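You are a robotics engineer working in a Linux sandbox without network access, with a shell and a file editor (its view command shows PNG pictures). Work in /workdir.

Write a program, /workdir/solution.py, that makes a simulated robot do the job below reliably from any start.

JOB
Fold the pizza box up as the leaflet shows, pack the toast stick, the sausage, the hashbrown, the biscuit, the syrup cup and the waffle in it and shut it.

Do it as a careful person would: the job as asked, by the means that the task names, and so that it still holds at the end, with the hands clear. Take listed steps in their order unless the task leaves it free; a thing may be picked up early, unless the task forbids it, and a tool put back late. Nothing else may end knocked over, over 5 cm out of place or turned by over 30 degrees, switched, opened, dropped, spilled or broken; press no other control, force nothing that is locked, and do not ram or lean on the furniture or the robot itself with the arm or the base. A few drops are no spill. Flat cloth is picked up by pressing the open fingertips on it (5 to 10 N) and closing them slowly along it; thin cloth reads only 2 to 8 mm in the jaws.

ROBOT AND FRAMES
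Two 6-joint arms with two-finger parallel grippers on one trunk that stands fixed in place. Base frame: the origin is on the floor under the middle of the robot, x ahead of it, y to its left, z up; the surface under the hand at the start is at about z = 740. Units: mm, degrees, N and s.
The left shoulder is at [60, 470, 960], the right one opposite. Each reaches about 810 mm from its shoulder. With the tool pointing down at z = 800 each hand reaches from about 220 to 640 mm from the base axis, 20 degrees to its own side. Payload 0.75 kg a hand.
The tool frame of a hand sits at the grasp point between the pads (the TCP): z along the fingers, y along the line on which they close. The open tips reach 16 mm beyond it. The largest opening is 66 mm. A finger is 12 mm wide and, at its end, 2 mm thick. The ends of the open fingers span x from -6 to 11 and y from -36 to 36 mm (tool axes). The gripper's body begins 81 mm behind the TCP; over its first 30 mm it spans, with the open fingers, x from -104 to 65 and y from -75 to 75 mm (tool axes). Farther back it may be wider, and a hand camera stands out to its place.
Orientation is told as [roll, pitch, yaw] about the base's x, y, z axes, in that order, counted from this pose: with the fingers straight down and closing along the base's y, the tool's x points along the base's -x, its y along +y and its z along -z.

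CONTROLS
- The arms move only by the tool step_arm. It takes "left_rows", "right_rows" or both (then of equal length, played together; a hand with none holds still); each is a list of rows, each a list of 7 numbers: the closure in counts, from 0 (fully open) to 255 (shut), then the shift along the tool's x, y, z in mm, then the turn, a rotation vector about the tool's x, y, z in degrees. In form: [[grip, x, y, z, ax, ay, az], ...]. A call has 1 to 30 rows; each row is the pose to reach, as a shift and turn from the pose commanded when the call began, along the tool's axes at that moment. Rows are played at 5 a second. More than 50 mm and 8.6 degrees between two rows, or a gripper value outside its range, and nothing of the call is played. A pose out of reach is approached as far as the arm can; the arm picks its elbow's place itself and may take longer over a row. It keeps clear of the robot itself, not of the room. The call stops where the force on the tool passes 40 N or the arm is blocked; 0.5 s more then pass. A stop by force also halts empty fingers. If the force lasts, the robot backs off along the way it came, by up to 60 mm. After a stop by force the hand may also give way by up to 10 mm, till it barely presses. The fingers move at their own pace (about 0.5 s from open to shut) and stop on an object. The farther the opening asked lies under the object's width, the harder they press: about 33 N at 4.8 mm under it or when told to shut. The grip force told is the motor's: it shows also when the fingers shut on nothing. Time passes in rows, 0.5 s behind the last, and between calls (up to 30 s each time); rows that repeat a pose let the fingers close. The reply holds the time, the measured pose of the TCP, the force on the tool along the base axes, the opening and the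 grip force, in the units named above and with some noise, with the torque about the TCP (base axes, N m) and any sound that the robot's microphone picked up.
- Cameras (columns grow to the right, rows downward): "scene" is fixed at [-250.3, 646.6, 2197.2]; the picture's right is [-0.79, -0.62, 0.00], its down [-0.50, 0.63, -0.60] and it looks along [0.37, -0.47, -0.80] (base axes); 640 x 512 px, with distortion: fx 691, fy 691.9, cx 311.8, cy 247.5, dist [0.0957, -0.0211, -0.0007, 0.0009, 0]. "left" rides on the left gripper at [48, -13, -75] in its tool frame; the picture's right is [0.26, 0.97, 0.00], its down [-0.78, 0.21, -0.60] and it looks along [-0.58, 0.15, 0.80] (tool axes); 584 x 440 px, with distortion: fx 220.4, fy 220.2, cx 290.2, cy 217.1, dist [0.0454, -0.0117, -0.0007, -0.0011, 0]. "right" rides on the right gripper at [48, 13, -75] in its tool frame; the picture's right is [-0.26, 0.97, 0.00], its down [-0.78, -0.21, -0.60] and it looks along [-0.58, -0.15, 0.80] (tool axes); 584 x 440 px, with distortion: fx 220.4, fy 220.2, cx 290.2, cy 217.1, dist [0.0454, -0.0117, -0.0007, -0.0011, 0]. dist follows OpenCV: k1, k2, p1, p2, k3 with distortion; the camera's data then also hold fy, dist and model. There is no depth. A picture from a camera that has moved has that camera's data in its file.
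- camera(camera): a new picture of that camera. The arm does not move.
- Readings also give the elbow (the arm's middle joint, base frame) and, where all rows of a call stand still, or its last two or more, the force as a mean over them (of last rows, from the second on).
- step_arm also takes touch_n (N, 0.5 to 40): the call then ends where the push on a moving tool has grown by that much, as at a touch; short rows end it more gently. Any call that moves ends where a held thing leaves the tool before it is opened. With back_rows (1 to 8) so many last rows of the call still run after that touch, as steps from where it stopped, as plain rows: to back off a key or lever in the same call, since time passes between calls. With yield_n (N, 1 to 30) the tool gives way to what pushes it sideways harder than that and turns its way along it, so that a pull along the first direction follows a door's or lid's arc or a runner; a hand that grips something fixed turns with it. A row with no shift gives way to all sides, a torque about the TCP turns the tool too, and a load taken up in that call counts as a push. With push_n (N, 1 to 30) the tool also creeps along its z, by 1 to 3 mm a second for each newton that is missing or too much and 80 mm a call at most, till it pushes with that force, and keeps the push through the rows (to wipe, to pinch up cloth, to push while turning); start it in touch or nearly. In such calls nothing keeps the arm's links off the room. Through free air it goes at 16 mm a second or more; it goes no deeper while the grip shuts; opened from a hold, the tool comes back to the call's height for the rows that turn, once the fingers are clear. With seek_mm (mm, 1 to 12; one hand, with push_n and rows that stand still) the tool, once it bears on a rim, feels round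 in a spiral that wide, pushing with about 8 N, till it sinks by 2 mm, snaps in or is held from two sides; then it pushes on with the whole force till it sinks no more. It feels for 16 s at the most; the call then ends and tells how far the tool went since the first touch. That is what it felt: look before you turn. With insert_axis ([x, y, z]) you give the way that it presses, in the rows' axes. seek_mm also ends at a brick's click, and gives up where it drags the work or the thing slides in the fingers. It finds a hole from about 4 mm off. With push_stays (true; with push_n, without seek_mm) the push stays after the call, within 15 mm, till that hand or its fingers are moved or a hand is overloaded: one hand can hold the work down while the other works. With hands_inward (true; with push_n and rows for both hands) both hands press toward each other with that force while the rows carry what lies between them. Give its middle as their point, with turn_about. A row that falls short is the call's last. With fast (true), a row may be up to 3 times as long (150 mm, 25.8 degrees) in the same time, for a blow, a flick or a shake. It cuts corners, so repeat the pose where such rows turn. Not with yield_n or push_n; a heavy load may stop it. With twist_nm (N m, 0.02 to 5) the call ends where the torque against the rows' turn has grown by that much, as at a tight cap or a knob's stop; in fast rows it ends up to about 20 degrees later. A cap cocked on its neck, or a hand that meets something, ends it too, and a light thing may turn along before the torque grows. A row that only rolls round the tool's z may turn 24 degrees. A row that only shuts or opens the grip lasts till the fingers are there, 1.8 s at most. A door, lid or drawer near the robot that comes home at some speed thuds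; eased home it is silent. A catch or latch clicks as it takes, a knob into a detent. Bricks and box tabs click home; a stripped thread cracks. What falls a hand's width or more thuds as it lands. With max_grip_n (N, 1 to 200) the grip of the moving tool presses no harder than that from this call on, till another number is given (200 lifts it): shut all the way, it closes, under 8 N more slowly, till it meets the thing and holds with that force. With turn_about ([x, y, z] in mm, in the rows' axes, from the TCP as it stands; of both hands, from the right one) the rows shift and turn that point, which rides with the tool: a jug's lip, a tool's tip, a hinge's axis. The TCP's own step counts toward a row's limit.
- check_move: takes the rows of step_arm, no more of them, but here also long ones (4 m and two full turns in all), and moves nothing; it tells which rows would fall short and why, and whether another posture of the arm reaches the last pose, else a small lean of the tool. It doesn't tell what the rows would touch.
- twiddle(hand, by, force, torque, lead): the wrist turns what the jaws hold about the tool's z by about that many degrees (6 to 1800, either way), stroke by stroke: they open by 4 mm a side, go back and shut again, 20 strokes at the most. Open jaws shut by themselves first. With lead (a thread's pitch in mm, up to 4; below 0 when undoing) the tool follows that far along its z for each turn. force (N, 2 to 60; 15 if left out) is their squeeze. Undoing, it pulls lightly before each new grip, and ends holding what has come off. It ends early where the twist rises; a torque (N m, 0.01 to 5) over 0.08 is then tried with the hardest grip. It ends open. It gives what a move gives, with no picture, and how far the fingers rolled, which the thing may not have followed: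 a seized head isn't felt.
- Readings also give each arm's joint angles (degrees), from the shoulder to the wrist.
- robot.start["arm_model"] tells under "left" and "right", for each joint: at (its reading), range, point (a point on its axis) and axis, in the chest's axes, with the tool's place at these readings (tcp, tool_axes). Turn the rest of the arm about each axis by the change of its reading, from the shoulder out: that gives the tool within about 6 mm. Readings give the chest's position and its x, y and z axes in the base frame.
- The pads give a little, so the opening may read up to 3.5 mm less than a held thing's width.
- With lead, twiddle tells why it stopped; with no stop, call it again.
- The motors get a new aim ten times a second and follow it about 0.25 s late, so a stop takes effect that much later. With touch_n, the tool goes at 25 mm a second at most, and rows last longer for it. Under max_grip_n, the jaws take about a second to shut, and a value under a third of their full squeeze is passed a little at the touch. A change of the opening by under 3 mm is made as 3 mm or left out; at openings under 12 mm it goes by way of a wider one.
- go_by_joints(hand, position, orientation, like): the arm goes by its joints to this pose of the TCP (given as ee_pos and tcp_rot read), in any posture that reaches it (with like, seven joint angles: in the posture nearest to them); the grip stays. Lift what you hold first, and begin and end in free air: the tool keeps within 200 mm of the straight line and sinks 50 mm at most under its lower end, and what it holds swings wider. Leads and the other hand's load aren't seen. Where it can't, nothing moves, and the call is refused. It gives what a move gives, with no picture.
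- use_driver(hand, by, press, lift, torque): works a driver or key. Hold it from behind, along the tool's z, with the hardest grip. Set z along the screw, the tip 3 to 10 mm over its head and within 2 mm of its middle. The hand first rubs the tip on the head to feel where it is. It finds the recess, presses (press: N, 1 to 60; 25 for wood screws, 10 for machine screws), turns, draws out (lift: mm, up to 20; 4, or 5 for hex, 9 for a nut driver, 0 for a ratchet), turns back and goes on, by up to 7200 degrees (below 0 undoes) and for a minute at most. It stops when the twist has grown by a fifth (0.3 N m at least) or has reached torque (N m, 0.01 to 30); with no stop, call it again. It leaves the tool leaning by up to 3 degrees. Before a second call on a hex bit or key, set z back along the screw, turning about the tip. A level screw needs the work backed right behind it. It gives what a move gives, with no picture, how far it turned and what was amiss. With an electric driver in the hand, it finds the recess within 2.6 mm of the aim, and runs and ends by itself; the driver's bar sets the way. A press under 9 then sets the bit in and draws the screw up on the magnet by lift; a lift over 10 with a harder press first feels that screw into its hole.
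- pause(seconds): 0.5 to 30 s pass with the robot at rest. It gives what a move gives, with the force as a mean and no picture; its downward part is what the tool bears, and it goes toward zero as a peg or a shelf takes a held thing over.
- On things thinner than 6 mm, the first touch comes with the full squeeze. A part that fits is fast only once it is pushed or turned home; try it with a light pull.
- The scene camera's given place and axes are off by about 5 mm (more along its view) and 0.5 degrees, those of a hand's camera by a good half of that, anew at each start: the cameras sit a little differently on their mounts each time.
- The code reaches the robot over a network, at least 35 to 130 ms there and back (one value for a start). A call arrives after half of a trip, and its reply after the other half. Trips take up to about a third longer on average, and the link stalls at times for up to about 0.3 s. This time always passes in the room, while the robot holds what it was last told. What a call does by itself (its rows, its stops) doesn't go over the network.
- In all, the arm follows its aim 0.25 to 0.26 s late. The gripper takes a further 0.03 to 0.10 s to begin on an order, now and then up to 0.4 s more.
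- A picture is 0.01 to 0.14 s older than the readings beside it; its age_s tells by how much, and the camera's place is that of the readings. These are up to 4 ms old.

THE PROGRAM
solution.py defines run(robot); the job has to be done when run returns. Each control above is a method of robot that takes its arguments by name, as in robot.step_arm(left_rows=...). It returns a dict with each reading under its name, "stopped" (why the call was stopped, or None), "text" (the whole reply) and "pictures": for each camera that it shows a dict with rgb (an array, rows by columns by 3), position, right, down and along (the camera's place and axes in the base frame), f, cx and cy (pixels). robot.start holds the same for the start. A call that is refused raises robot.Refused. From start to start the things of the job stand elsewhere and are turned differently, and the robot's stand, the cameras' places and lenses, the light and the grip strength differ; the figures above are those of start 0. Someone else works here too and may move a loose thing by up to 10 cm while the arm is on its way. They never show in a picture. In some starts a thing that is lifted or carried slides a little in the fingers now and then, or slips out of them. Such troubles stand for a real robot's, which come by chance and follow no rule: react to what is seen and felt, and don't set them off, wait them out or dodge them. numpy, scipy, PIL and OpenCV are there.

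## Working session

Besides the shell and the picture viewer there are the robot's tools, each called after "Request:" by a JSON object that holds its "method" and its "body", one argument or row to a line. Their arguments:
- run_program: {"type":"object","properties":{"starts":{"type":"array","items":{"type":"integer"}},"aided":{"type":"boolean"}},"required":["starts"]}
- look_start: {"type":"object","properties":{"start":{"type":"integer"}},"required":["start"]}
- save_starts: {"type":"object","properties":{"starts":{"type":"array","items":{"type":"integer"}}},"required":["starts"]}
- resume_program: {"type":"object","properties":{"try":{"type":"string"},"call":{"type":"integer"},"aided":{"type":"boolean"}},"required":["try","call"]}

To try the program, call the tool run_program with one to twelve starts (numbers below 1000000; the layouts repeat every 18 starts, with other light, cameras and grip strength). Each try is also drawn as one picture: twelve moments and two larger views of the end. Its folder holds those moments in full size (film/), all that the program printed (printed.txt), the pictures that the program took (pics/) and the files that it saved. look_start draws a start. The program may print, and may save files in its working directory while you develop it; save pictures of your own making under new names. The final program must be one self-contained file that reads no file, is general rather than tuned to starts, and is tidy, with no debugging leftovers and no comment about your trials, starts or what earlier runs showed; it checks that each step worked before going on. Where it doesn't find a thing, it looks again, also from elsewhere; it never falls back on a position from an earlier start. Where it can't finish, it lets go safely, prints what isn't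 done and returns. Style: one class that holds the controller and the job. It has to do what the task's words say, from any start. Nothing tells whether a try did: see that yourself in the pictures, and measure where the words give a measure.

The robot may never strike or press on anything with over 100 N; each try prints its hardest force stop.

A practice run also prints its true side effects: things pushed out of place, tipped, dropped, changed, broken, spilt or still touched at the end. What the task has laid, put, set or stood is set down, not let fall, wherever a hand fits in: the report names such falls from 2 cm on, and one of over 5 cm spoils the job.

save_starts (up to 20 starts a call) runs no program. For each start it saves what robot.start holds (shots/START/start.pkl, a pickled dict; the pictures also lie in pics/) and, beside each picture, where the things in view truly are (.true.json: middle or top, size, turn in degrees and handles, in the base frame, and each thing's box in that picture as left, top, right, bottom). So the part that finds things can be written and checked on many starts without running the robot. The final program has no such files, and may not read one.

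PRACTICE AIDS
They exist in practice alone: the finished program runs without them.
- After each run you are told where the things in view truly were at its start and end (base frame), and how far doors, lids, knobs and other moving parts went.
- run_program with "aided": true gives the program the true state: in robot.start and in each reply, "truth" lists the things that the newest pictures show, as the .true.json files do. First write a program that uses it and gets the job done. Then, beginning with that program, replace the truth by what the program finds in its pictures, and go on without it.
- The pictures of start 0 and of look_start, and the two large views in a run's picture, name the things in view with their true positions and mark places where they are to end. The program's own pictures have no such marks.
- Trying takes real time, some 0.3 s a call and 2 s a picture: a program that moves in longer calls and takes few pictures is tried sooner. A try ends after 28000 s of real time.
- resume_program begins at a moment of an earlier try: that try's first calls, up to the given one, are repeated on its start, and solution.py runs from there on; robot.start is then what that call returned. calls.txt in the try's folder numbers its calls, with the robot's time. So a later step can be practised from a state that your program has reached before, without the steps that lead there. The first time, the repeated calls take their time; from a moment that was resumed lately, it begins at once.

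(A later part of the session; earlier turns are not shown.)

```bash
cd /workdir && cat src/e_walls.py src/x_job.py src/z_dev.py; cat mk.sh; cat exp/e19.py
```

```text
    # ------------------------------------------------------------------ the front wall

    def outside(self, sense, slant, y, z, lean, width):
        """The left hand's pose with its outer fingertip there, leaning out over the front wall and along it."""
        axes = turn(self.way(-lean, 0, 0)) @ turn(self.way(0, -slant, 0))
        across, along = axes @ self.way(0, 1, 0), axes @ -Z
        return (self.at(0, y, z) - across * width / 2,
                np.array([np.cross(across * sense, along), across * sense, along]).T, width)

    def holding_floor(self, height=0.0):
        """The right hand's pose with both fingertips on the back of the floor."""
        return self.at(0, -62, CARD + 1.5 + height), self.tool((0, 0.4, -1), (-1, 0, 0)), 56.0

    def front_cost(self, spot):
        """The cost of working on the front wall with the left hand, while the right one holds the floor."""
        wall = spot(0, 101.5)
        ahead, toward = spot(0, 102.5) - wall, SHOULDER["left"][:2] - wall
        reach = np.linalg.norm(toward, axis=1)
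        bearing = np.degrees(np.arctan2(ahead[:, 0] * toward[:, 1] - ahead[:, 1] * toward[:, 0], (ahead * toward).sum(1)))
        return (0.4 * excess(reach - 540) + 2 * excess(reach - 690) + 1.2 * excess(np.abs(bearing - 35) - 8)
                + 2 * excess(BEAM + 105 - np.minimum(wall[:, 0], spot(0, -100)[:, 0] + 10))
                + 3 * excess(15 - on_map(self.room, spot(0, 175))) + 3 * excess(25 - on_map(self.support, spot(0, 165))))

    def survey_left(self):
        """Learns how the left hand and its camera sit, from views of the box's front."""
        toward = (self.at(0, 100, 0) - SHOULDER["left"]) * [1, 1, 0]
        out, pictures = unit(toward), []
        for back, side, lean, yaw, height in ((150, 0, 10, 0, 170), (110, 50, 30, 60, 160), (110, -10, 30, -60, 160),
                                              (50, 20, 38, -90, 150), (50, 20, 38, 90, 150)):
            tip = SHOULDER["left"] + out * min(np.linalg.norm(toward) - back, 560 + 3.3 * lean) + np.cross(Z, out) * side
            tool = turn(np.cross(out, Z) * lean) @ turn(Z * (np.degrees(np.arctan2(out[1], out[0])) + yaw)) @ DOWN
            self.travel("left", vec(max(tip[0], BEAM + 130), tip[1], TABLE + height), tool, height=0)
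            pictures.append(self.shoot("left"))
        self.sight_fingers(pictures)
        for picture in pictures:
            self.observe(picture)

    def fold_front(self):
        """The left hand raises the front wall, rolls the inner wall over the ears and clamps the two together."""
        def arc(radius, angle):
            a = np.radians(angle)
            return 101.5 + radius * np.cos(a), 1.5 + radius * np.sin(a), 33 + 9 * (angle / 90) ** 2, OPEN

        rise = [arc(*place) for place in ((49, 16), (47, 30), (46, 45), (46, 60), (46, 72), (45.5, 82), (45, 88))]
        over = [(103, 39, 45, OPEN), (103, 32, 48, OPEN)] + [(103, 32, 48, width) for width in (48, 40, 34, 29, 25)]

        def cost(sense, slant):
            return (self.strain("left", [self.outside(sense, slant, *step) for step in [arc(60, 0)] + rise + over])
                    + abs(slant) / 2 + excess(BEAM + 105 + 1.7 * slant - self.at(0, 100, 0)[0]) / 2)

        sense, slant = min(product((1, -1), range(-16, 25, 4)), key=lambda way: cost(*way))
        self.log("front", sense, slant, cost(sense, slant))
        if cost(sense, slant) == np.inf:
            raise Failed("the left hand can't reach the front wall")
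        outside = partial(self.outside, sense, slant)
        self.travel("left", *outside(175, 80, 33, OPEN))
        self.look("left")
        self.travel("right", *self.holding_floor(12))
        self.settle("right")
        self.press("right", self.holding_floor(), 18)
        held = self.pose("right")[0] - self.at(0, 0, 0)

        def fingertip():
            """Where the outer fingertip is from the wall's crease; the box is where the right hand holds it."""
            self.state[BOX][:2] = (self.pose("right")[0] - held)[:2]
            return self.local(self.fingertips("left", sense)[1])[1:] - [101.5, 1.5]

        def go(step):
            fingertip()
            self.move("left", outside(*step), speed=4)
            self.tell(f"go {np.round(step)} {fingertip() + [101.5, 1.5]}", "left")

        def slip_under():
            for y in np.arange(165, 149, -3.0):
                self.move("left", (*outside(y, low, 33, OPEN), -Z), speed=3)
                self.tell(f"feel {y} {fingertip()}", "left")
                if fingertip()[0] + 101.5 > y + 3.5:
                    return False
            return True

        self.move("left", outside(190, 60, 33, OPEN), outside(174, 10, 33, OPEN), speed=14)
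        self.settle("left")
        self.press("left", outside(171, 1.2, 33, OPEN), 7)
        low = fingertip()[1] + 2
        for count in range(4):
            self.move("left", outside(169, low + 0.5, 33, OPEN), speed=4)
            if slip_under():
                break
            for angles in ((0, 2, 4, 7), (10, 14, 18), (23, 28, 33), (38, 43, 48)):
                radius = np.linalg.norm(fingertip())
                self.move("left", *[(*outside(*arc(radius, a)), turn(self.way(a, 0, 0)) @ self.way(0, -7, 2))
                                    for a in angles], speed=5)
                self.tell(f"lift {fingertip()}", "left")
            self.move("left", *[outside(*arc(*place)) for place in ((64, 35), (68, 20), (69, 6))], speed=6)
        else:
            raise Failed("the front wall doesn't come up")
        for step in rise + rise[-1:]:
            go(step)
            self.strive("left")
        self.peek("up")
        self.hook("up")
        self.squeeze = 16.0
        self.effort["left"][:] = 0
        for step, down in zip(over, (3, 4, 3, 4, 6, 8, 10)):
            fingertip()
            self.move("left", (*outside(*step), self.way(0, -4, -down)), speed=2)
            self.tell(f"over {step} {fingertip() + [101.5, 1.5]}", "left")
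        self.hook("pinched")

        def pushing(y, z):
            return self.at(0, y - 3.7, z), turn(self.way(42, 0, 0)) @ self.tool(-Z, -X), 40.0

        self.move("right", self.holding_floor(4), speed=3)
        self.tell("let go", "left")
        self.move("right", self.holding_floor(55), pushing(58, 56), speed=14)
        self.settle("right")
        for y, z in ((62, 38), (70, 28), (80, 21), (90, 17), (94, 16)):
            self.move("right", (*pushing(y, z), self.way(0, 1, 0) * np.interp(y, [60, 94], [0, 5])), speed=4)
            self.tell(f"push {y} {z}")
        self.hook("pushed", outside, pushing)

    # ------------------------------------------------------------------ the lid

    def lid_pose(self, back, lid):
        """The lid's rotation and shift with the back wall and the lid folded that far."""
        state = self.state.copy()
        state[[FOLD["back"], FOLD["lid"]]] = back, lid
        return panel_poses(state)["lid"]

    def back_cost(self, spot):
        """The cost of holding the tray with the left hand while the right one works on the lid."""
        reach = np.linalg.norm(spot(0, 20) - SHOULDER["left"][:2], axis=1)
        return (0.3 * excess(reach - 580) + 2 * excess(reach - 690) + 2 * excess(BEAM + 110 - spot(0, 20)[:, 0])
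                + 3 * excess(90 - on_map(self.support, spot(0, 0)))
                + self.upright_cost(spot(88, -80), 0) + self.upright_cost(spot(-88, -80), 90)
                + np.minimum(*(self.upright_cost(spot(s * 92, 65), 90) + self.upright_cost(spot(s * 92, -330), 80)
                               for s in (1, -1))))

    def pin_tray(self):
        """The left hand reaches over the front wall and presses both fingertips on the floor."""
        def pose(sense, y, lean, yaw, height=0.0):
            return (self.at(0, y, CARD + 2 + height),
                    turn(Z * yaw) @ turn(self.way(-lean, 0, 0)) @ self.tool(-Z, X * sense), OPEN)

        way = min(product((1, -1), (30,), (30, 38), range(-40, 41, 10)), key=lambda way: self.strain(
            "left", [pose(*way, 70), pose(*way)]) + abs(way[2] - 38) / 5 + abs(way[3]) / 10)
        self.log("pin tray", way)
        self.travel("left", *pose(*way, 12))
        self.settle("left")
        self.press("left", pose(*way), 20)
        return partial(pose, *way)

    def tuck_ear(self, side):
        """Squeezes a back ear toward its side wall, so that it no longer sticks out over the back wall."""
        s = SIDES[side]

        def pose(sense, angle, radius, height=0.0):
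            cos, sin = np.cos(np.radians(angle)), np.sin(np.radians(angle))
            behind = self.at(s * (96.5 - radius * sin + 3 * cos), -98 - radius * cos - 3 * sin, 12 + height)
            outside = self.at(s * np.interp(angle, [80, 160], [120, 108]), -57, 12 + height)
            return self.spanning(behind + unit(outside - behind) * min(np.linalg.norm(outside - behind), OPEN),
                                 behind, -Z, sense)

        sweep = ((45, 24), (80, 27), (110, 31), (135, 35), (163, 38))
        pose = partial(pose, min((1, -1), key=lambda sense: self.strain("right", [pose(sense, *step) for step in sweep])))
        self.travel("right", *pose(*sweep[0], 55))
        self.settle("right")
        self.move("right", pose(*sweep[0]), speed=9)
        self.snap("left")
        self.peek("behind ear")
        self.squeeze = 15.0
        self.move("right", *[pose(*step) for step in sweep[1:]], speed=5)
        self.peek("tucked")
        self.call("pause", seconds=HOLD)
        self.move("right", *[pose(*step) for step in sweep[-2:0:-1]], speed=8)
        self.move("right", pose(*sweep[1], 60), speed=20)
        self.peek("ear free")
        self.state[FOLD[side + " back ear"]] = 92

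    def hold_front(self):
        """The left hand takes the top of the front wall."""
        def pose(sense, lean, slant, width, height=0.0):
            axes = turn(self.way(-lean, 0, 0)) @ turn(self.way(0, -slant, 0))
            return self.at(0, 98, 40 + height), axes @ self.tool(-Z, Y * sense), width

        way = min(product((1, -1), (0, 10), range(-40, 41, 10)), key=lambda way: self.strain(
            "left", [pose(*way, 0, 50), pose(*way, 0)]) + way[1] + abs(way[2]) / 10)
        self.log("hold front", way)
        self.travel("left", *pose(*way, 40, 30))
        self.settle("left")
        self.move("left", pose(*way, 40), speed=12)
        self.squeeze = 200.0
        self.grip("left", 0, rows=2)
        return partial(pose, *way)

    def raise_back(self):
        """Takes a wing between the fingers and bends first the back wall and then the lid, so that the lid stays up."""
        def pose(s, sense, back, lid, width=0.0, height=0.0):
            rotation, shift = self.lid_pose(back, lid)
            return (rotation @ vec(s * 90.5, -262, 22 + height) + shift,
                    rotation @ turn(X * 45) @ turn(Y * -3 * s) @ turn(Z * 90 * sense) @ DOWN, width)

        up = [(back, 3) for back in np.linspace(8, 86, 9)]
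        over = list(np.linspace(up[-1], (34, 58), 6)[1:])
        way = min(product((1, -1), (1, -1)), key=lambda way: self.strain(
            "right", [pose(*way, *angles) for angles in [(0, 0)] + up + over]))
        self.log("wing", way, self.strain("right", [pose(*way, *angles) for angles in [(0, 0)] + up + over]))
        pose = partial(pose, *way)
        self.travel("right", *pose(0, 0, 40, 45))
        self.settle("right")
        self.move("right", pose(0, 0, 40), speed=12)
        self.squeeze = 14.0
        self.grip("right", 0, rows=5)
        self.snap("left")
        self.peek("wing held")
        for swing in (up, over):
            for angles in swing:
                self.move("right", pose(*angles), speed=8)
                self.strive("right")
                self.peek(f"swing {np.round(angles)}")
            self.snap("scene")
            self.snap("left")
            self.call("pause", seconds=HOLD)
        self.move("right", pose(40, 40), pose(42, 26), speed=8)
        self.peek("lowered")
        self.grip("right", 30, rows=2)
        self.peek("let go")
        tip, tool, _ = pose(42, 26)
        self.move("right", (tip - tool[:, 2] * 70, tool), speed=15)
        self.peek("lid free")

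    def pushing(self, back, lid, along, lean, gap=0.0):
        """The right hand's pose with both fingertips on the lid's outer face, that far from its crease."""
        rotation, shift = self.lid_pose(back, lid)
        return (rotation @ vec(0, -157.2 - along, -3 - gap) + shift,
                turn(self.way(lean, 0, 0)) @ self.tool(-Z, -X), 50.0)

    # ------------------------------------------------------------------ the job

    def get_ready(self):
        """Clears the view, finds the blank and maps the table; then learns how the right hand and its camera sit."""
        first = dict(self.reading["pictures"]["scene"], name="scene")
        for hand in HANDS:
            self.anchor(hand)
        self.play({hand: self.track(hand, [(PARKED[hand], DOWN)], 45) for hand in HANDS})
        picture = self.shoot("scene")
        self.find_blank(picture)
        self.observe(picture)
        self.map_table([picture, first])
        pictures = []
        for (x, y, z), along, yaw in (((-20, -300, 130), (0, 0, -1), 10), ((-20, -200, 130), (0, -0.3, -1), 80),
                                      ((-50, -60, 130), (0.3, 0, -1), 0), ((0, -60, 130), (0, 0.3, -1), -70),
                                      ((-90, -120, 70), (0, 0, -1), 90)):
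            tip = self.at(x, y, z)
            self.travel("right", tip + X * excess(BEAM + 110 - tip[0]), self.tool(along, turn(Z * yaw) @ Y), height=0)
            pictures.append(self.shoot("right"))
        self.sight_fingers(pictures)
        for picture in pictures:
            self.observe(picture)
        self.mark("cal")

    def fold_sides(self):
        self.fold_all(self.stand_up, self.crease_cost, [(side, along) for side in SIDES for along in (-60, 0, 65)])

    def bend_inner_wall(self):
        self.fold_all(self.stand_up, self.crease_cost, [("inner", 0)])

    def fold_ears(self):
        self.fold_all(self.fold_ear, self.ear_cost, [
            (f"{side} {end} ear", (s, e)) for side, s in SIDES.items() for end, e in (("front", 1), ("back", -1))])

    def fold_wings(self):
        self.fold_all(self.stand_up, self.crease_cost,
                      [(side + " wing", along) for side in SIDES for along in (-225, -265, -305)])
        self.fold_all(self.stand_up, self.crease_cost, [("flap", 0)])

import pickle, traceback, time
PEEK = True
np.set_printoptions(suppress=True, precision=1, linewidth=220)
NAMES = {"pizza box front wall": "front", "pizza box wall top": "top", "pizza box inner wall": "inner",
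         "pizza box back wall": "back", "pizza box lid": "lid", "pizza box lid flap": "flap"}
for a_, b_ in (("left", "far"), ("right", "near")):
    NAMES.update({f"pizza box {a_} side": b_, f"pizza box {a_} front ear": b_ + " front ear",
                  f"pizza box {a_} back ear": b_ + " back ear", f"pizza box {a_} lid wing": b_ + " wing"})
SHORT = {n: "".join(w[0] for w in n.split()).upper() if " " in n else n for n in CREASES}


def overlay(job, picture, path):
    im = picture["rgb"].copy()
    k = 2
    im = cv2.resize(im, None, fx=k, fy=k, interpolation=cv2.INTER_CUBIC)
    eye, axes = job.camera_pose(picture)
    pts = job.edge_points(job.state, EDGE_PLACE + Z * 1.5)
    ah = (pts - eye) @ axes
    ok = (np.hypot(ah[:, 0], ah[:, 1]) < 1.9 * ah[:, 2]) & ~job.hidden(eye, pts, job.state)
    for u in job.project(picture, pts)[ok]:
        if np.abs(u).max() < 2000:
            cv2.circle(im, tuple(np.round((u + .5) * k - .5).astype(int)), 1, (255, 0, 0), -1)
    cv2.imwrite(path, im[..., ::-1])


class Dev(PizzaBoxJob):
    def __init__(self, robot, resume=None):
        super().__init__(robot)
        self.calls, self.truth, self.shots = 0, {}, 0
        if resume:
            marks = [pickle.load(open(path, "rb")) for path in resume]
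            self.__dict__.update(min(marks, key=lambda m: abs(m["reading"]["time_s"] - robot.start.get("time_s", 0))
                                     + np.abs(vec(*m["reading"]["right_ee_pos"]) - robot.start.get("right_ee_pos", 0)).sum()))
            self.reading = robot.start if "left_ee_pos" in robot.start else self.reading
        self.robot = robot
        self.take_truth(robot.start)
        self.logfile = open("log.txt", "w", buffering=1)

    def take_truth(self, reply):
        for t in reply.get("truth", []):
            self.truth[t["name"]] = dict(t, call=self.calls)

    def log(self, *a):
        print(f"[{self.calls} {self.reading['time_s']:.0f}s]", *a, file=self.logfile)

    def call(self, control, **arguments):
        reply = super().call(control, **arguments)
        self.calls += 1
        self.take_truth(reply)
        if control == "step_arm":
            self.datafile = getattr(self, "datafile", None) or open("data.pkl", "wb")
            pickle.dump(({k: v for k, v in reply.items() if k.startswith(("left", "right", "time"))}, arguments, dict(self.command),
                         dict(self.aim), dict(self.force), dict(self.trend), self.state[:12].copy()), self.datafile); self.datafile.flush()
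        extra = [l for l in reply["text"].split("\n") if not l.startswith(("left", "right", "chest", "time", "taken", "stops so far"))]
        if extra:
            self.log("NOTE", extra)
        return reply

    def shoot(self, name):
        picture = super().shoot(name)
        self.shots += 1
        self.last_picture = picture
        pickle.dump((picture, self.state.copy(), self.covariance.copy(), self.camera_shift, dict(self.truth), self.calls),
                    open(f"shot{self.calls:04d}.pkl", "wb"))
        return picture

    def mark(self, name):
        d = {k: v for k, v in self.__dict__.items() if k not in ("robot", "logfile", "datafile", "send", "hook", "last_picture", "outside_")}
        pickle.dump(d, open(f"mark_{name}.pkl", "wb"))
        self.log("MARK", name, "call", self.calls)

    def hook(self, *a):
        pass

    def angles(self):
        return {NAMES[n]: t["now"] for n, t in self.truth.items() if n in NAMES and t["call"] == self.calls}

    def true_box(self):
        t = self.truth["pizza box"]
        return vec(*t["centre"][:2], wrap(t["yaw"] - 180))

    def tell(self, label, hand="right"):
        p, r = self.pose(hand)
        t = self.truth.get("pizza box")
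        self.log(label, "tip", self.local(p), "err", self.local(p) - self.local(forward(hand, self.aim[hand])[0]),
                 "w", self.reading[hand + "_width"], "gf", self.reading[hand + "_gripper_force"],
                 "F", vec(*self.reading[hand + "_contact_force"]) @ turn(Z * self.state[BOX][2]),
                 "box", t and (*map(int, t["centre"]), int(wrap(t["yaw"] - 180)), t["tilt"]),
                 " ".join(f"{SHORT[n]}={a:.0f}" for n, a in self.angles().items() if abs(a) > 0.7))

    def peek(self, label, camera="right"):
        if PEEK and not self.angles():
            self.snap(camera, label.replace(" ", "_"))
        self.tell(label)

    def sync(self, camera="scene"):
        """dev: take box pose and folds from the truth"""
        if camera: self.shoot(camera)
        a = self.angles()
        for n, v in a.items():
            self.state[FOLD[n]] = v
        s = self.state.copy(); s[BOX] = self.true_box()
        self.state[BOX] = s[BOX] + vec(0, -3, -0.6)
        self.log("sync", self.state[BOX], {SHORT[n]: round(v) for n, v in a.items() if abs(v) > 1})

    def observe(self, picture, *a, **k):
        if getattr(self, "cheat", False):
            for n, t in self.truth.items():
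                if n in NAMES:
                    i = FOLD[NAMES[n]]
                    self.state[i] = t["now"]; self.covariance[i, :] = self.covariance[:, i] = 0; self.covariance[i, i] = 0.5
        return super().observe(picture, *a, **k)

    def seen(self, picture, fit):
        keep, self.state = self.state, fit.state
        overlay(self, picture, f"ov_{self.calls:04d}_look.png")
        sd = np.sqrt(np.diag(fit.covariance))
        self.log("look", picture["name"], f"{fit.right}/{fit.wrong}", "d", self.state[BOX] - self.true_box() if self.truth else self.state[BOX],
                 " ".join(f"{SHORT[n]}={self.state[FOLD[n]]:.0f}~{sd[FOLD[n]]:.0f}/{self.angles().get(n, np.nan):.0f}" for n in CREASES
                          if sd[FOLD[n]] > 5 or np.sqrt(self.covariance[FOLD[n], FOLD[n]]) > 5 or abs(self.angles().get(n, self.state[FOLD[n]]) - self.state[FOLD[n]]) > 3))
        self.state = keep

    def spotted(self, name, picture, score, pose):
        t = self.truth.get(name)
        self.log("spot", name, picture["name"], f"{score:.2f}", "at", self.local(pose[:3]), int(wrap(pose[3] - self.state[BOX][2], 180)),
                 *(("err", pose[:2] - t["centre"][:2], round(pose[2] - t["foot_top_z"][0], 1), int(wrap(pose[3] - t["yaw"], symmetry(name))), "tilt", t["tilt"], "" if t["call"] == self.calls else "old") if t else ()))

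    def snap(self, camera, name=None):
        picture = self.shoot(camera)
        keep = self.state.copy()
        for n, a in self.angles().items():
            self.state[FOLD[n]] = a
        overlay(self, picture, f"ov_{self.calls:04d}_{name or camera}.png")
        self.state = keep
        return picture


def run(robot):
    job = Dev(robot, RESUME)
    try:
        experiment(job)
    except Exception:
        job.log(traceback.format_exc())
        print(traceback.format_exc()[-120:])
    job.mark("end")


def slow(j, every=1):
    """dev: log every few rows"""
    def send(batch, send=j.send):
        n = send(batch[:every])
        h = next(iter(batch[0]))
        p, r = j.pose(h); w = j.reading[h + "_width"]; t = j.truth["pizza box"]
        j.log("   row", j.local(p - r[:, 1] * w / 2), j.local(p + r[:, 1] * w / 2), "w", w, "cmd %.1f" % batch[n - 1][h][2], "gf", j.reading[h + "_gripper_force"],
              "F", vec(*j.reading[h + "_contact_force"]) @ turn(Z * j.state[BOX][2]), t["centre"], t["tilt"],
              " ".join(f"{SHORT[n]}={a:.0f}" for n, a in j.angles().items() if abs(a) > 0.7))
        return n
    j.send = send
#!/bin/bash
# usage: mk.sh experiment.py [resume mark files...]
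cd /workdir
e=$1; shift
R="["; for m in "$@"; do R="$R'/workdir/$m',"; done; R="$R]"
{ cat src/[a-x]_*.py; echo; echo "RESUME = $R"; cat src/z_dev.py; echo; cat exp/common.py; echo; cat exp/$e; } > solution.py
python3 -m py_compile solution.py
for m in "$@"; do python3 -c "
import pickle;print('$m: resume at call',pickle.load(open('$m','rb'))['calls'])"; done
date
def experiment(j):
    j.sync("right"); j.cheat = True
    j.relocate()
    j.make_room(lambda spot: j.back_cost(spot) + 3 * excess(np.abs((spot(0, 1) - spot(0, 0))[:, 0]) * 57 - 12))
    j.travel("right", j.at(0, -200, 150), DOWN)
    pose = j.pin_tray()
    for side in SIDES: j.tuck_ear(side)
    j.raise_back()
    j.move("left", pose(8), speed=4); j.move("left", pose(75), speed=20)
    j.snap("scene"); j.snap("left"); j.tell("back raised"); j.mark("back")
    b, l = 28, 12
    j.state[FOLD["back"]], j.state[FOLD["lid"]] = b, l
    holding = j.hold_front()
    j.snap("left")
    tip, tool, w = j.pushing(b, l, 100, 64); j.travel("right", tip + j.way(0, -90, 0), tool, w, height=TABLE + 290)
    j.snap("scene"); j.snap("left")
    for step in [(b, l, 100, 64), (44, 22, 100, 64), (58, 28, 100, 62), (70, 32, 100, 58), (80, 36, 100, 54), (86, 42, 100, 48)]:
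        j.move("right", j.pushing(*step), speed=8); j.strive("right"); j.tell(f"push {step}")
    j.snap("scene")
    j.move("left", holding(40), speed=15); j.move("left", holding(40, 22), speed=10)
    tip, tool, _ = holding(40, 22)
    j.move("left", (tip + j.way(0, 80, 5), tool), speed=25); j.tell("left off")
    j.snap("left", "front")
    for step in [(87, 50, 100, 40), (87, 58, 100, 34), (87, 66, 100, 28), (87, 72, 100, 22), (88, 78, 100, 18), (89, 84, 100, 14), (90, 88, 100, 12)]:
        j.move("right", j.pushing(*step), speed=5); j.strive("right"); j.tell(f"push {step}")
    j.press("right", j.pushing(90, 90, 100, 10), 6); j.tell("pressed")
    j.snap("left", "pressed"); j.snap("scene")
    j.call("pause", seconds=25); j.tell("held")
    for gap in (2, 5, 10, 20, 40, 80):
        j.move("right", j.pushing(90, 90, 100, 10, gap), speed=3); j.tell(f"released {gap}")
    j.call("pause", seconds=10); j.tell("rested")
    j.snap("left", "released"); j.snap("scene")
```

```bash
cd /workdir && cat src/c_vision.py src/c_wplace.py
```

```text
    # ------------------------------------------------------------------ seeing

    def shoot(self, name):
        """A new picture, with the joint angles and the mount of the camera that took it."""
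        picture = dict(self.call("camera", camera=name)["pictures"][name], name=name)
        if name in HANDS:
            tip, tool = self.read_pose(name)
            picture["joints"] = self.read_joints(name)
            picture["mount"] = ((picture["position"] - tip) @ tool, tool.T @ camera_axes(picture))
            picture["opening"] = self.reading[name + "_width"]
        return picture

    def camera_pose(self, picture, state=None):
        """The camera's true place and axes."""
        state = self.state if state is None else state
        name = picture["name"]
        if name == "scene":
            return picture["position"] + state[SCENE][:3], turn(state[SCENE][3:]) @ camera_axes(picture)
        tip, tool = forward(name, picture["joints"] + state[JOINTS[name]])
        tool = turn(state[WOBBLE][3:]) @ tool @ turn(state[MOUNT[name]])
        place, axes = picture["mount"]
        return tip + state[WOBBLE][:3] + tool @ (place + self.camera_shift[name]), tool @ axes

    def project(self, picture, points, state=None):
        place, axes = self.camera_pose(picture, state)
        return pixels(picture, (points - place) @ axes)

    def sight_fingers(self, pictures):
        """Finds how a hand's camera sits, from the edges of the open fingers in its pictures."""
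        lines = []
        for s in (-1, 1):
            lines += [((2.5, 33 * s, 0), (-3.5, 33 * s, 0), Z), ((-5.6, 33 * s, -4.7), (-9.6, 33 * s, -57.7), -X),
                      ((6.05, 37.6 * s, -4.7), (10.9, 46.9 * s, -27.7), Y * s)]
        points = np.concatenate([np.linspace(a, b, 8) for a, b, _ in lines])
        ways = np.repeat([unit(vec(*b) - vec(*a)) for a, b, _ in lines], 8, 0)
        outs = np.repeat([out for _, _, out in lines], 8, 0)
        first = pictures[0]
        red = np.mean([cv2.GaussianBlur(p["rgb"][..., 0].astype(np.float32), (0, 0), 0.7) for p in pictures], 0)
        place, axes = first["mount"]
        shift = vec(0, 0, -1.7)

        def seen(offset, at=points):
            return pixels(first, (at - place - offset) @ axes)

        for span in (18, 10, 5, 3):
            spot = seen(shift)
            normal = unit(seen(shift, points + ways) - spot)[:, ::-1] * [-1, 1]
            normal *= np.sign(((seen(shift, points + outs) - spot) * normal).sum(1))[:, None]
            steps = np.arange(-span - 2, span + 2.01, 0.25)
            line = sample(red, spot[:, None] + steps[:, None] * normal[:, None])
            rise = (line[:, 12:-4] - line[:, 4:-12]) / (line[:, :-16] + 30)
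            found = rise.max(1) > 0.25
            target = spot + steps[8:-8][rise.argmax(1), None] * normal
            for _ in range(5):
                miss = ((target - seen(shift)) * normal).sum(1)
                slope = np.stack([((seen(shift + d) - seen(shift)) * normal).sum(1) for d in np.eye(3)], 1)
                weight = found / (1 + (miss / max(0.5, span / 5)) ** 2)
                shift = shift + np.linalg.solve(slope.T @ (slope * weight[:, None]) + np.eye(3) / 50,
                                                slope.T @ (weight * miss) - shift / 50)
        self.camera_shift[first["name"]] = shift

    def top_view(self, picture, height, corner, size, scale):
        """The picture as seen from straight above at that height; rows run along x, columns along y."""
        x, y = np.meshgrid(*(corner[i] + np.arange(0, size[i], scale) for i in (0, 1)), indexing="ij")
        place, axes = self.camera_pose(picture)
        points = (np.stack([x, y, np.full_like(x, height)], -1) - place) @ axes
        spot = pixels(picture, points).astype(np.float32)
        spot[np.hypot(points[..., 0], points[..., 1]) > 1.8 * points[..., 2]] = -9
        return cv2.remap(picture["rgb"], spot[..., 0], spot[..., 1], cv2.INTER_LINEAR)

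    def find_blank(self, picture):
        """Finds the flat blank anywhere on the table; tells how well it matches, from 0 to 1."""
        corner, scale, half = vec(-250, -1150), 5.0, 72
        view = self.top_view(picture, TABLE + CARD, corner, (1400, 2100), scale).astype(np.float32)
        warmth = np.log((view[..., 0] + 8) / (view[..., 2] + 8))
        card = ((warmth < 0.42) & (view[..., 2] > 85)).astype(np.float32)
        wood = ((warmth > 0.55) & (view[..., 0] > 60)).astype(np.float32)
        middle = vec(0, -90, 0)
        best = (-1,)
        for yaw in range(-180, 180, 3):
            shape = np.zeros((2 * half + 1,) * 2, np.uint8)
            for *_, outline in PANELS.values():
                points = (np.c_[outline, np.zeros(len(outline))] - middle) @ turn(Z * yaw).T / scale + half
                cv2.fillPoly(shape, [np.round(points[:, 1::-1]).astype(np.int32)], 1)
            rim = cv2.dilate(shape, np.ones((7, 7))) - shape
            score = cv2.matchTemplate(card - wood, np.float32(shape / shape.sum() - 0.5 * rim / rim.sum()),
                                      cv2.TM_CCORR) / 1.5
            row, column = np.unravel_index(score.argmax(), score.shape)
            best = max(best, (score.max(), yaw, row, column))
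        score, yaw, row, column = best
        self.state[BOX] = [*(corner + (vec(row, column) + half) * scale - (turn(Z * yaw) @ middle)[:2]), yaw]
        self.forget(BOX, [15, 15, 3])
        return score

    def map_table(self, pictures):
        """Maps how far each place lies from the table's rim and from the things that stand on it."""
        views = [self.top_view(picture, TABLE, MAP_CORNER, MAP_SIZE, MAP_STEP) for picture in pictures]
        blank = np.zeros(views[0].shape[:2], np.uint8)
        for *_, outline in PANELS.values():
            corners = np.array([self.at(x, y, 0)[:2] for x, y in outline])
            cv2.fillPoly(blank, [np.int32((corners - MAP_CORNER)[:, ::-1] / MAP_STEP + 0.5)], 1)
        around = cv2.dilate(blank, np.ones((21, 21))) > blank
        table = cv2.dilate(blank, np.ones((5, 5)))
        for view in views:
            red, green, blue = cv2.split(cv2.GaussianBlur(view.astype(np.float32), (0, 0), 0.7) + 8)
            hue, warm = np.log(red / green), np.log(red / blue) > 0.42
            table |= (warm & (red > 0.6 * np.median(red[around & warm]))
                      & (np.abs(hue - np.median(hue[around & warm])) < 0.17))
        parts = cv2.connectedComponents(cv2.morphologyEx(table, cv2.MORPH_OPEN, np.ones((7, 7))))[1]
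        table = parts == np.median(parts[blank > 0])
        unseen = cv2.dilate(np.uint8(~views[0].any(-1)), np.ones((5, 5))) > 0
        free = table | unseen & (depth_map(table) > -70)
        free[:int(np.median(table[:, blank.any(0)].argmax(0))) + 6] = True
        self.room, self.support = depth_map(free), depth_map(table)

    def forget(self, where, spread):
        """Widens the doubt about a part of the state."""
        index = np.atleast_1d(np.arange(STATE_SIZE)[where])
        self.covariance[index, index] += np.square(spread)

    def edge_points(self, state, local):
        poses = panel_poses(state)
        points = np.zeros_like(local)
        for name, (rotation, shift) in poses.items():
            mine = EDGE_PANEL == name
            points[mine] = local[mine] @ rotation.T + shift
        return points

    def hidden(self, eye, points, state):
        """Which of the box's edge points don't show: on a flat crease, or behind a food or another panel."""
        covered = (EDGE_FOLD >= 0) & (state[EDGE_FOLD] < 60)
        for name, pose in self.things.items():
            if name in PACKING:
                size, corner = THINGS[name][:2]
                for height in (pose[2] + 3, pose[2] + size[2]):
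                    share = (height - eye[2]) / (points[:, 2] - eye[2])
                    hit = (eye + (points - eye) * share[:, None] - pose[:3]) @ turn(Z * pose[3])
                    covered |= (share > 0) & (share < 1.05) & (outline_distance(hit, size, corner) < 8)
        for name, (rotation, shift) in panel_poses(state).items():
            a, b = (eye - shift) @ rotation - Z * CARD / 2, (points - shift) @ rotation - Z * CARD / 2
            crosses = (a[2] * b[:, 2] < 0) & (np.abs(b[:, 2]) > CARD / 2 + 0.5) & (EDGE_PANEL != name)
            outline = np.float32(PANELS[name][3])
            for i in np.flatnonzero(crosses & ~covered):
                hit = a + (b[i] - a) * a[2] / (a[2] - b[i, 2])
                covered[i] = cv2.pointPolygonTest(outline, (hit[0], hit[1]), True) > -3
        return covered

    @staticmethod
    def tints(picture):
        """The picture's blue, in which card is bright, and its warmth, in which wood is."""
        rgb = cv2.GaussianBlur(picture["rgb"].astype(np.float32), (0, 0), 0.7)
        return rgb[..., 2], np.log((rgb[..., 0] + 8) / (rgb[..., 2] + 8))

    def search(self, picture, panels, step):
        """The state with the box moved, by some steps of that many mm, to where its outline best parts card from wood."""
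        blue, warmth = self.tints(picture)
        card, wood = (warmth < 0.42) & (blue > 55), warmth > 0.55
        eye, axes = self.camera_pose(picture)
        points = self.edge_points(self.state, EDGE_PLACE + Z * CARD / 2)
        out = self.edge_points(self.state, EDGE_PLACE + Z * CARD / 2 + EDGE_OUT) - points
        pick = np.flatnonzero(~self.hidden(eye, points, self.state) & np.isin(EDGE_PANEL, panels))[::2]
        ray = unit(points - eye)
        out = unit(out - ray * (out * ray).sum(1, keepdims=True))
        margin = (0.7 * step + 2 * np.linalg.norm(points - eye, axis=1) / picture["f"])[:, None]
        steps = np.arange(-10, 11)
        shifts = np.stack(np.meshgrid(steps, steps, [0]), -1).reshape(-1, 1, 3)
        middle, best = self.at(0, 0, 0), (-np.inf,)
        for yaw in np.arange(-8, 9) * 0.35 * step:
            spots = []
            for side in (-1, 1):
                moved = ((points + side * margin * out)[pick] - middle) @ turn(Z * yaw).T + middle + shifts * step
                ahead = (moved - eye) @ axes
                spot = np.round(pixels(picture, ahead)).astype(int)
                inside = np.all((spot >= 0) & (spot < card.shape[::-1]), -1) & in_view(ahead)
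                spots.append((spot[..., 1] * inside, spot[..., 0] * inside))
            score = ((card[spots[0]] & wood[spots[1]]).sum(1) - 0.5 * (wood[spots[0]] & inside).sum(1)
                     - 0.5 * np.linalg.norm(shifts[:, 0], axis=1) - 1.5 * abs(yaw) / step)
            best = max(best, (score.max(), *shifts[score.argmax(), 0, :2] * step, yaw))
        state = self.state.copy()
        state[BOX] += best[1:]
        return state

    def fit_edges(self, picture, state, prior, panels):
        """Fits the state, from a guess, to the cut edges of these panels."""
        blue, warmth = self.tints(picture)
        trust = np.linalg.inv(self.covariance)
        loose = np.diag(self.covariance) > 1e-4
        for limit in (24, 14, 8, 5, 3, 3):
            eye, axes = self.camera_pose(picture, state)
            floor = self.edge_points(state, EDGE_PLACE)
            up = self.edge_points(state, EDGE_PLACE + Z) - floor
            local = EDGE_PLACE + np.outer(((eye - floor) * up).sum(1) > 0, Z * CARD)

            def seen(state, at=local):
                return self.project(picture, self.edge_points(state, at), state)

            spot = seen(state)
            normal = unit(seen(state, local + EDGE_WAY) - spot)[:, ::-1] * [-1, 1]
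            normal *= np.sign(((seen(state, local + EDGE_OUT) - spot) * normal).sum(1))[:, None]
            slope = np.zeros((len(spot), STATE_SIZE))
            slope[:, loose] = np.stack([((seen(state + d) - spot) * normal).sum(1) / 0.01
                                        for d in np.eye(STATE_SIZE)[loose] * 0.01], 1)
            points = self.edge_points(state, local)
            visible = (np.isin(EDGE_PANEL, panels) & in_view((points - eye) @ axes) & ~self.hidden(eye, points, state)
                       & np.all((spot > 4) & (spot < vec(*blue.shape[::-1]) - 5), 1))
            doubt = np.sqrt(np.einsum("ij,jk,ik->i", slope, self.covariance, slope))
            span = np.minimum(limit, 3 + 3 * doubt)[:, None]
            steps = np.arange(-limit - 4, limit + 4.01, 0.5)
            where = spot[:, None] + steps[:, None] * normal[:, None]
            b, w = sample(blue, where), sample(warmth, where)
            steps = steps[8:-8]
            fall = b[:, 6:-10] - b[:, 10:-6]
            card_ends = (w[:, 2:-14] < 0.42) & (b[:, 2:-14] > 55) & (np.maximum(w[:, 13:-3], w[:, 16:]) > w[:, 2:-14] + 0.25)
            score = fall * card_ends * (np.abs(steps) <= span) * (1 - 0.3 * (steps / span) ** 2)
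            k, i = score[:, 1:-1].argmax(1) + 1, np.arange(len(spot))
            before, peak, after = fall[i, k - 1], fall[i, k], fall[i, k + 1]
            usable = visible & (score[i, k] > 12) & (peak >= before) & (peak >= after)
            miss = steps[k] + 0.25 * (before - after) / np.minimum(before - 2 * peak + after, -1e-6)
            step = np.zeros(STATE_SIZE)
            for round_ in range(6):
                noise = max(0.5, limit / (3 + 1.5 * round_))
                weight = usable * 0.2 / noise ** 2 / (1 + ((miss - slope @ step) / noise) ** 2) ** 2
                posterior = np.linalg.inv(slope.T @ (slope * weight[:, None]) + trust)
                step = posterior @ (slope.T @ (weight * miss) - trust @ (state - prior))
            state = state + step
        wrong = visible & (w[:, :6].min(1) > 0.55) & (b[:, :6].min(1) > 15)
        return Fit(state, (posterior + posterior.T) / 2, (usable & (np.abs(miss - slope @ step) < 1.2)).sum(), wrong.sum())

    def observe(self, picture):
        """Corrects the state by a picture of the box, trying several guesses where the doubt is wide."""
        self.state[WOBBLE] = 0
        self.covariance[WOBBLE, :] = self.covariance[:, WOBBLE] = 0
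        self.forget(WOBBLE, [0.7, 0.7, 0.7, 0.2, 0.2, 0.2])
        doubt = np.sqrt(np.diag(self.covariance))
        unsure = [name for name in CREASES if doubt[FOLD[name]] > 10]
        panels = [name for name in PANELS if not any(name in family(other) for other in unsure)]
        guesses = [self.state] + [self.search(picture, panels, step)
                                  for step, least in ((3.5, 1), (11.0, 10)) if doubt[BOX][2] > least]

        def best_of(fits):
            return max(fits, key=lambda fit: fit.right - fit.wrong)

        best = best_of(self.fit_edges(picture, guess, self.state, panels) for guess in guesses)
        for name in unsure:
            panels += [name] + [other for other in family(name) if other not in unsure]
            guesses = np.tile([best.state, self.state], (5, 1, 1))
            guesses[1:, :, FOLD[name]] = [[0], [35], [65], [90]]
            best = best_of(self.fit_edges(picture, guess, prior, panels) for guess, prior in guesses)
        self.seen(picture, best)
        if best.right < 16 + 3 * best.wrong:
            raise Failed("the box isn't where it was")
        self.state, self.covariance = best.state, best.covariance

    # ------------------------------------------------------------------ the box's frame

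    def at(self, x, y, z):
        """A point of the box's frame in the base frame."""
        return turn(Z * self.state[BOX][2]) @ vec(x, y, z) + vec(*self.state[BOX][:2], TABLE)

    def way(self, x, y, z):
        return turn(Z * self.state[BOX][2]) @ vec(x, y, z)

    def local(self, point):
        return (point - self.at(0, 0, 0)) @ turn(Z * self.state[BOX][2])

    def tool(self, along, closing):
        """Tool axes with the fingers along one direction of the box's frame, closing along another."""
        z = unit(self.way(*along))
        x = unit(np.cross(self.way(*closing), z))
        return np.array([x, np.cross(z, x), z]).T

    # ------------------------------------------------------------------ finding the box and moving it

    def look(self, camera="right"):
        self.observe(self.shoot(camera))

    def angle(self, name):
        """A fold's angle, the inner wall's with that of the wall's top; 0 while it is in doubt."""
        share = np.isin(np.arange(STATE_SIZE), [FOLD[name], FOLD["top" if name == "inner" else name]]) * 1.0
        return share @ self.state * (share @ self.covariance @ share < 7 ** 2)

    def disturb(self, name, angle):
        """Notes that a panel is being worked on, and should end at about that angle."""
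        self.state[FOLD[name]] = angle
        self.forget(FOLD[name], 15)
        if name == "inner":
            self.state[[FOLD["top"], FOLD[name]]] = angle / 2
        self.forget(BOX, [8, 8, 3])
        for other in CREASES:
            self.forget(FOLD[other], 3 * (self.state[FOLD[other]] > 20) * (name in family(other)))

    def park(self, hand):
        if np.linalg.norm(self.pose(hand)[0] - PARKED[hand]) > 30:
            self.travel(hand, PARKED[hand], DOWN, OPEN)

    def view(self, point, heading):
        """Brings the right hand near a point of the box's frame, with its camera turned about that way."""
        tip = self.at(*point)
        radial = (tip - SHOULDER["right"]) * [1, 1, 0]
        tip += X * excess(BEAM + 115 - tip[0]) - unit(radial) * excess(np.linalg.norm(radial) - 520)
        tools = (turn(Z * (self.state[BOX][2] + heading + extra)) @ DOWN for extra in (0, 20, -20, 40, -40))
        tool = next((tool for tool in tools if self.reaches("right", tip, tool, 6)), DOWN)
        self.travel("right", tip, tool, OPEN)

    def relocate(self):
        """Finds the box anew: from above, then over a wider range, then with the scene camera."""
        for camera, spread in (("right", [12, 12, 4]), ("right", [60, 60, 14]), ("scene", [60, 60, 14])):
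            if camera == "scene":
                self.park("right")
            else:
                self.view((10, -80, 210), 0)
            self.forget(BOX, spread)
            try:
                return self.look(camera)
            except Failed:
                continue
        raise Failed("the box can't be found")

    def best_place(self, costs):
        """Among poses of the box, the one at which one of these ways of doing a step costs least.

        A cost is a function of `spot`, which tells where a point of the box lies in each pose.
        Returns the pose, the side wall by which to move the box there, and the best way's index.
        """
        walls = [side for side in SIDES if self.angle(side) > 66]
        steps = np.arange(-20, 21) * 12.0
        moves = np.stack(np.meshgrid(steps, steps, np.arange(-10, 11) * 6.0 if walls else [0.0]), -1).reshape(-1, 3)
        moving = moves.any(1)

        def spot(x, y, share=1.0):
            poses = self.state[BOX] + moves * share
            cos, sin = np.cos(np.radians(poses[:, 2])), np.sin(np.radians(poses[:, 2]))
            return poses[:, :2] + np.stack([cos * x - sin * y, sin * x + cos * y], -1)

        front = max(self.local(self.edge_points(self.state, EDGE_PLACE))[:, 1].max(), 104) + 2
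        rim = np.concatenate([np.linspace(a, b, 8) for s in (1, -1) for a, b in (
            ((0, front), (s * 95, front)), ((s * 95, front), (s * 150, min(front - 45, 150))),
            ((s * 150, min(front - 45, 150)), (s * 150, -100)), ((s * 150, -100), (s * 136, -325)),
            ((s * 136, -325), (s * 40, -395)))])
        room, *midway = (np.min([on_map(self.room, spot(*point, share)) for point in rim], 0)
                         for share in (1, 0.35, 0.7))
        tightest = np.min([room, *midway], 0)
        total = (3 * moving * excess(18 - room) + 30 * excess(min(room[~moving][0] - 3, 8) - tightest)
                 + 3 * excess(60 - np.minimum(*(on_map(self.support, spot(0, y)) for y in (0, -160))))
                 + excess(110 - np.min([spot(*point)[:, 0] for point in rim[::4]], 0))
                 + 16 * moving + 0.04 * np.linalg.norm(moves * [1, 1, 3], axis=1))
        handles = np.array([self.upright_cost(spot(SIDES[side] * 99, -30), 90) + self.upright_cost(
            spot(SIDES[side] * 99, -30, 0), 90) for side in walls] or [0 * total])
        ways = np.array([cost(spot) for cost in costs])
        total += handles.min(0) * moving + ways.min(0)
        best = total.argmin()
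        self.log("place", moves[best], round(total[best]), round(ways[:, best].min()), "now", round(total[~moving][0]), "room", round(room[best]))
        return self.state[BOX] + moves[best], walls and walls[handles[:, best].argmin()], ways[:, best].argmin()

    @staticmethod
    def upright_cost(places, span):
        """The cost of working at these places with the right hand upright, when it is that wide."""
        reach = np.linalg.norm(places - SHOULDER["right"][:2], axis=-1)
        return 2 * (excess(BEAM + span - places[:, 0]) + excess(reach - 555) + excess(250 - reach))

    def crease_cost(self, name, along, spot):
        """The cost of raising a panel there. The arm is stiffest across its own plane, and a push
        within that plane changes the force on the pin."""
        _, point, axis, _ = PANELS[name]
        origin, axis, out = point + np.abs(axis[:2]) * along, axis[:2], np.cross(Z, axis)[:2]
        radial = spot(*origin) - SHOULDER["right"][:2]
        reach = np.linalg.norm(radial, axis=1)
        cosine = np.clip((radial * (spot(*origin + out) - spot(*origin))).sum(1) / reach, -1, 1)
        angle = np.degrees(np.arccos(cosine))
        margin = np.minimum(
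            np.interp(angle, [0, 15, 30, 45, 105, 120, 135, 180], [450, 490, 525, 535, 500, 450, 410, 395]) - reach,
            reach - np.interp(angle, [0, 30, 60, 120, 180], [320, 260, 220, 230, 300]))
        nearest = np.min([spot(*origin + out * a + axis * b)[:, 0] for a, b in (
            (105, 30), (105, -30), (25, 110), (25, -110), (-150, 60), (-150, -60))], 0)
        return (22000 * np.abs(cosine) / reach + 2 * excess(20 - margin) + 2 * excess(BEAM + 5 - nearest)
                + 3 * excess(20 - on_map(self.support, spot(*origin + out * 60))))

    def make_room(self, *costs):
        """Slides the box to where one of these ways of doing a step is easiest; tells which."""
        for count in range(4):
            goal, wall, way = self.best_place(costs)
            if count == 3 or np.array_equal(goal, self.state[BOX]):
                return way
            if wall:
                self.shift(wall, goal)
            else:
                self.drag(goal)
            self.relocate()

    def drag(self, goal):
        """Presses both fingertips on the middle of the flat blank and slides it to a place."""
        way = vec(*(goal - self.state[BOX])[:2], 0)
        start, tool = self.at(0, -85, CARD), self.tool(-Z, Y)
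        self.travel("right", start + Z * 10, tool, OPEN)
        self.press("right", (start, tool, OPEN), 7)
        before = self.pose("right")[0]
        self.bear("right", [(start + way * 1.15, tool, OPEN)], unit(way) * 2.5 - Z * 7, speed=8, rows=7)
        self.state[BOX][:2] += 0.87 * (self.pose("right")[0] - before)[:2]
        self.move("right", (self.pose("right")[0] + Z * 10, tool), speed=5)

    def shift(self, side, goal):
        """Takes a side wall between the fingers and slides the box to a pose."""
        start = self.state[BOX].copy()

        def pose(place, height, sense, width):
            axes = turn(Z * place[2])
            return (vec(*place[:2], TABLE + height) + axes @ vec(SIDES[side] * 99, -30, 0),
                    axes @ turn(Z * 90 * sense) @ DOWN, width)

        sense = min((1, -1), key=lambda sense: self.strain("right", [pose(p, 28, sense, 0) for p in (start, goal)]))
        self.travel("right", *pose(start, 28, sense, 50))
        self.squeeze = 200.0
        self.grip("right", 0, rows=2)
        if not 0.8 < self.opening() < 5:
            self.disturb(side, 60)
            raise Failed("the side wall isn't between the fingers")
        before = self.pose("right")
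        count = 1 + int(abs(goal[2] - start[2]) / 4)
        self.move("right", *[pose(start + (goal - start) * k / count, 29, sense, 0) for k in range(1, count + 1)],
                  speed=16)
        after = self.pose("right")
        yaw = turn_of(after[1] @ before[1].T)[2]
        self.state[BOX] = [*(after[0] + turn(Z * yaw) @ (self.at(0, 0, 0) - before[0]))[:2], start[2] + yaw]
        self.grip("right", 50, rows=2)
```

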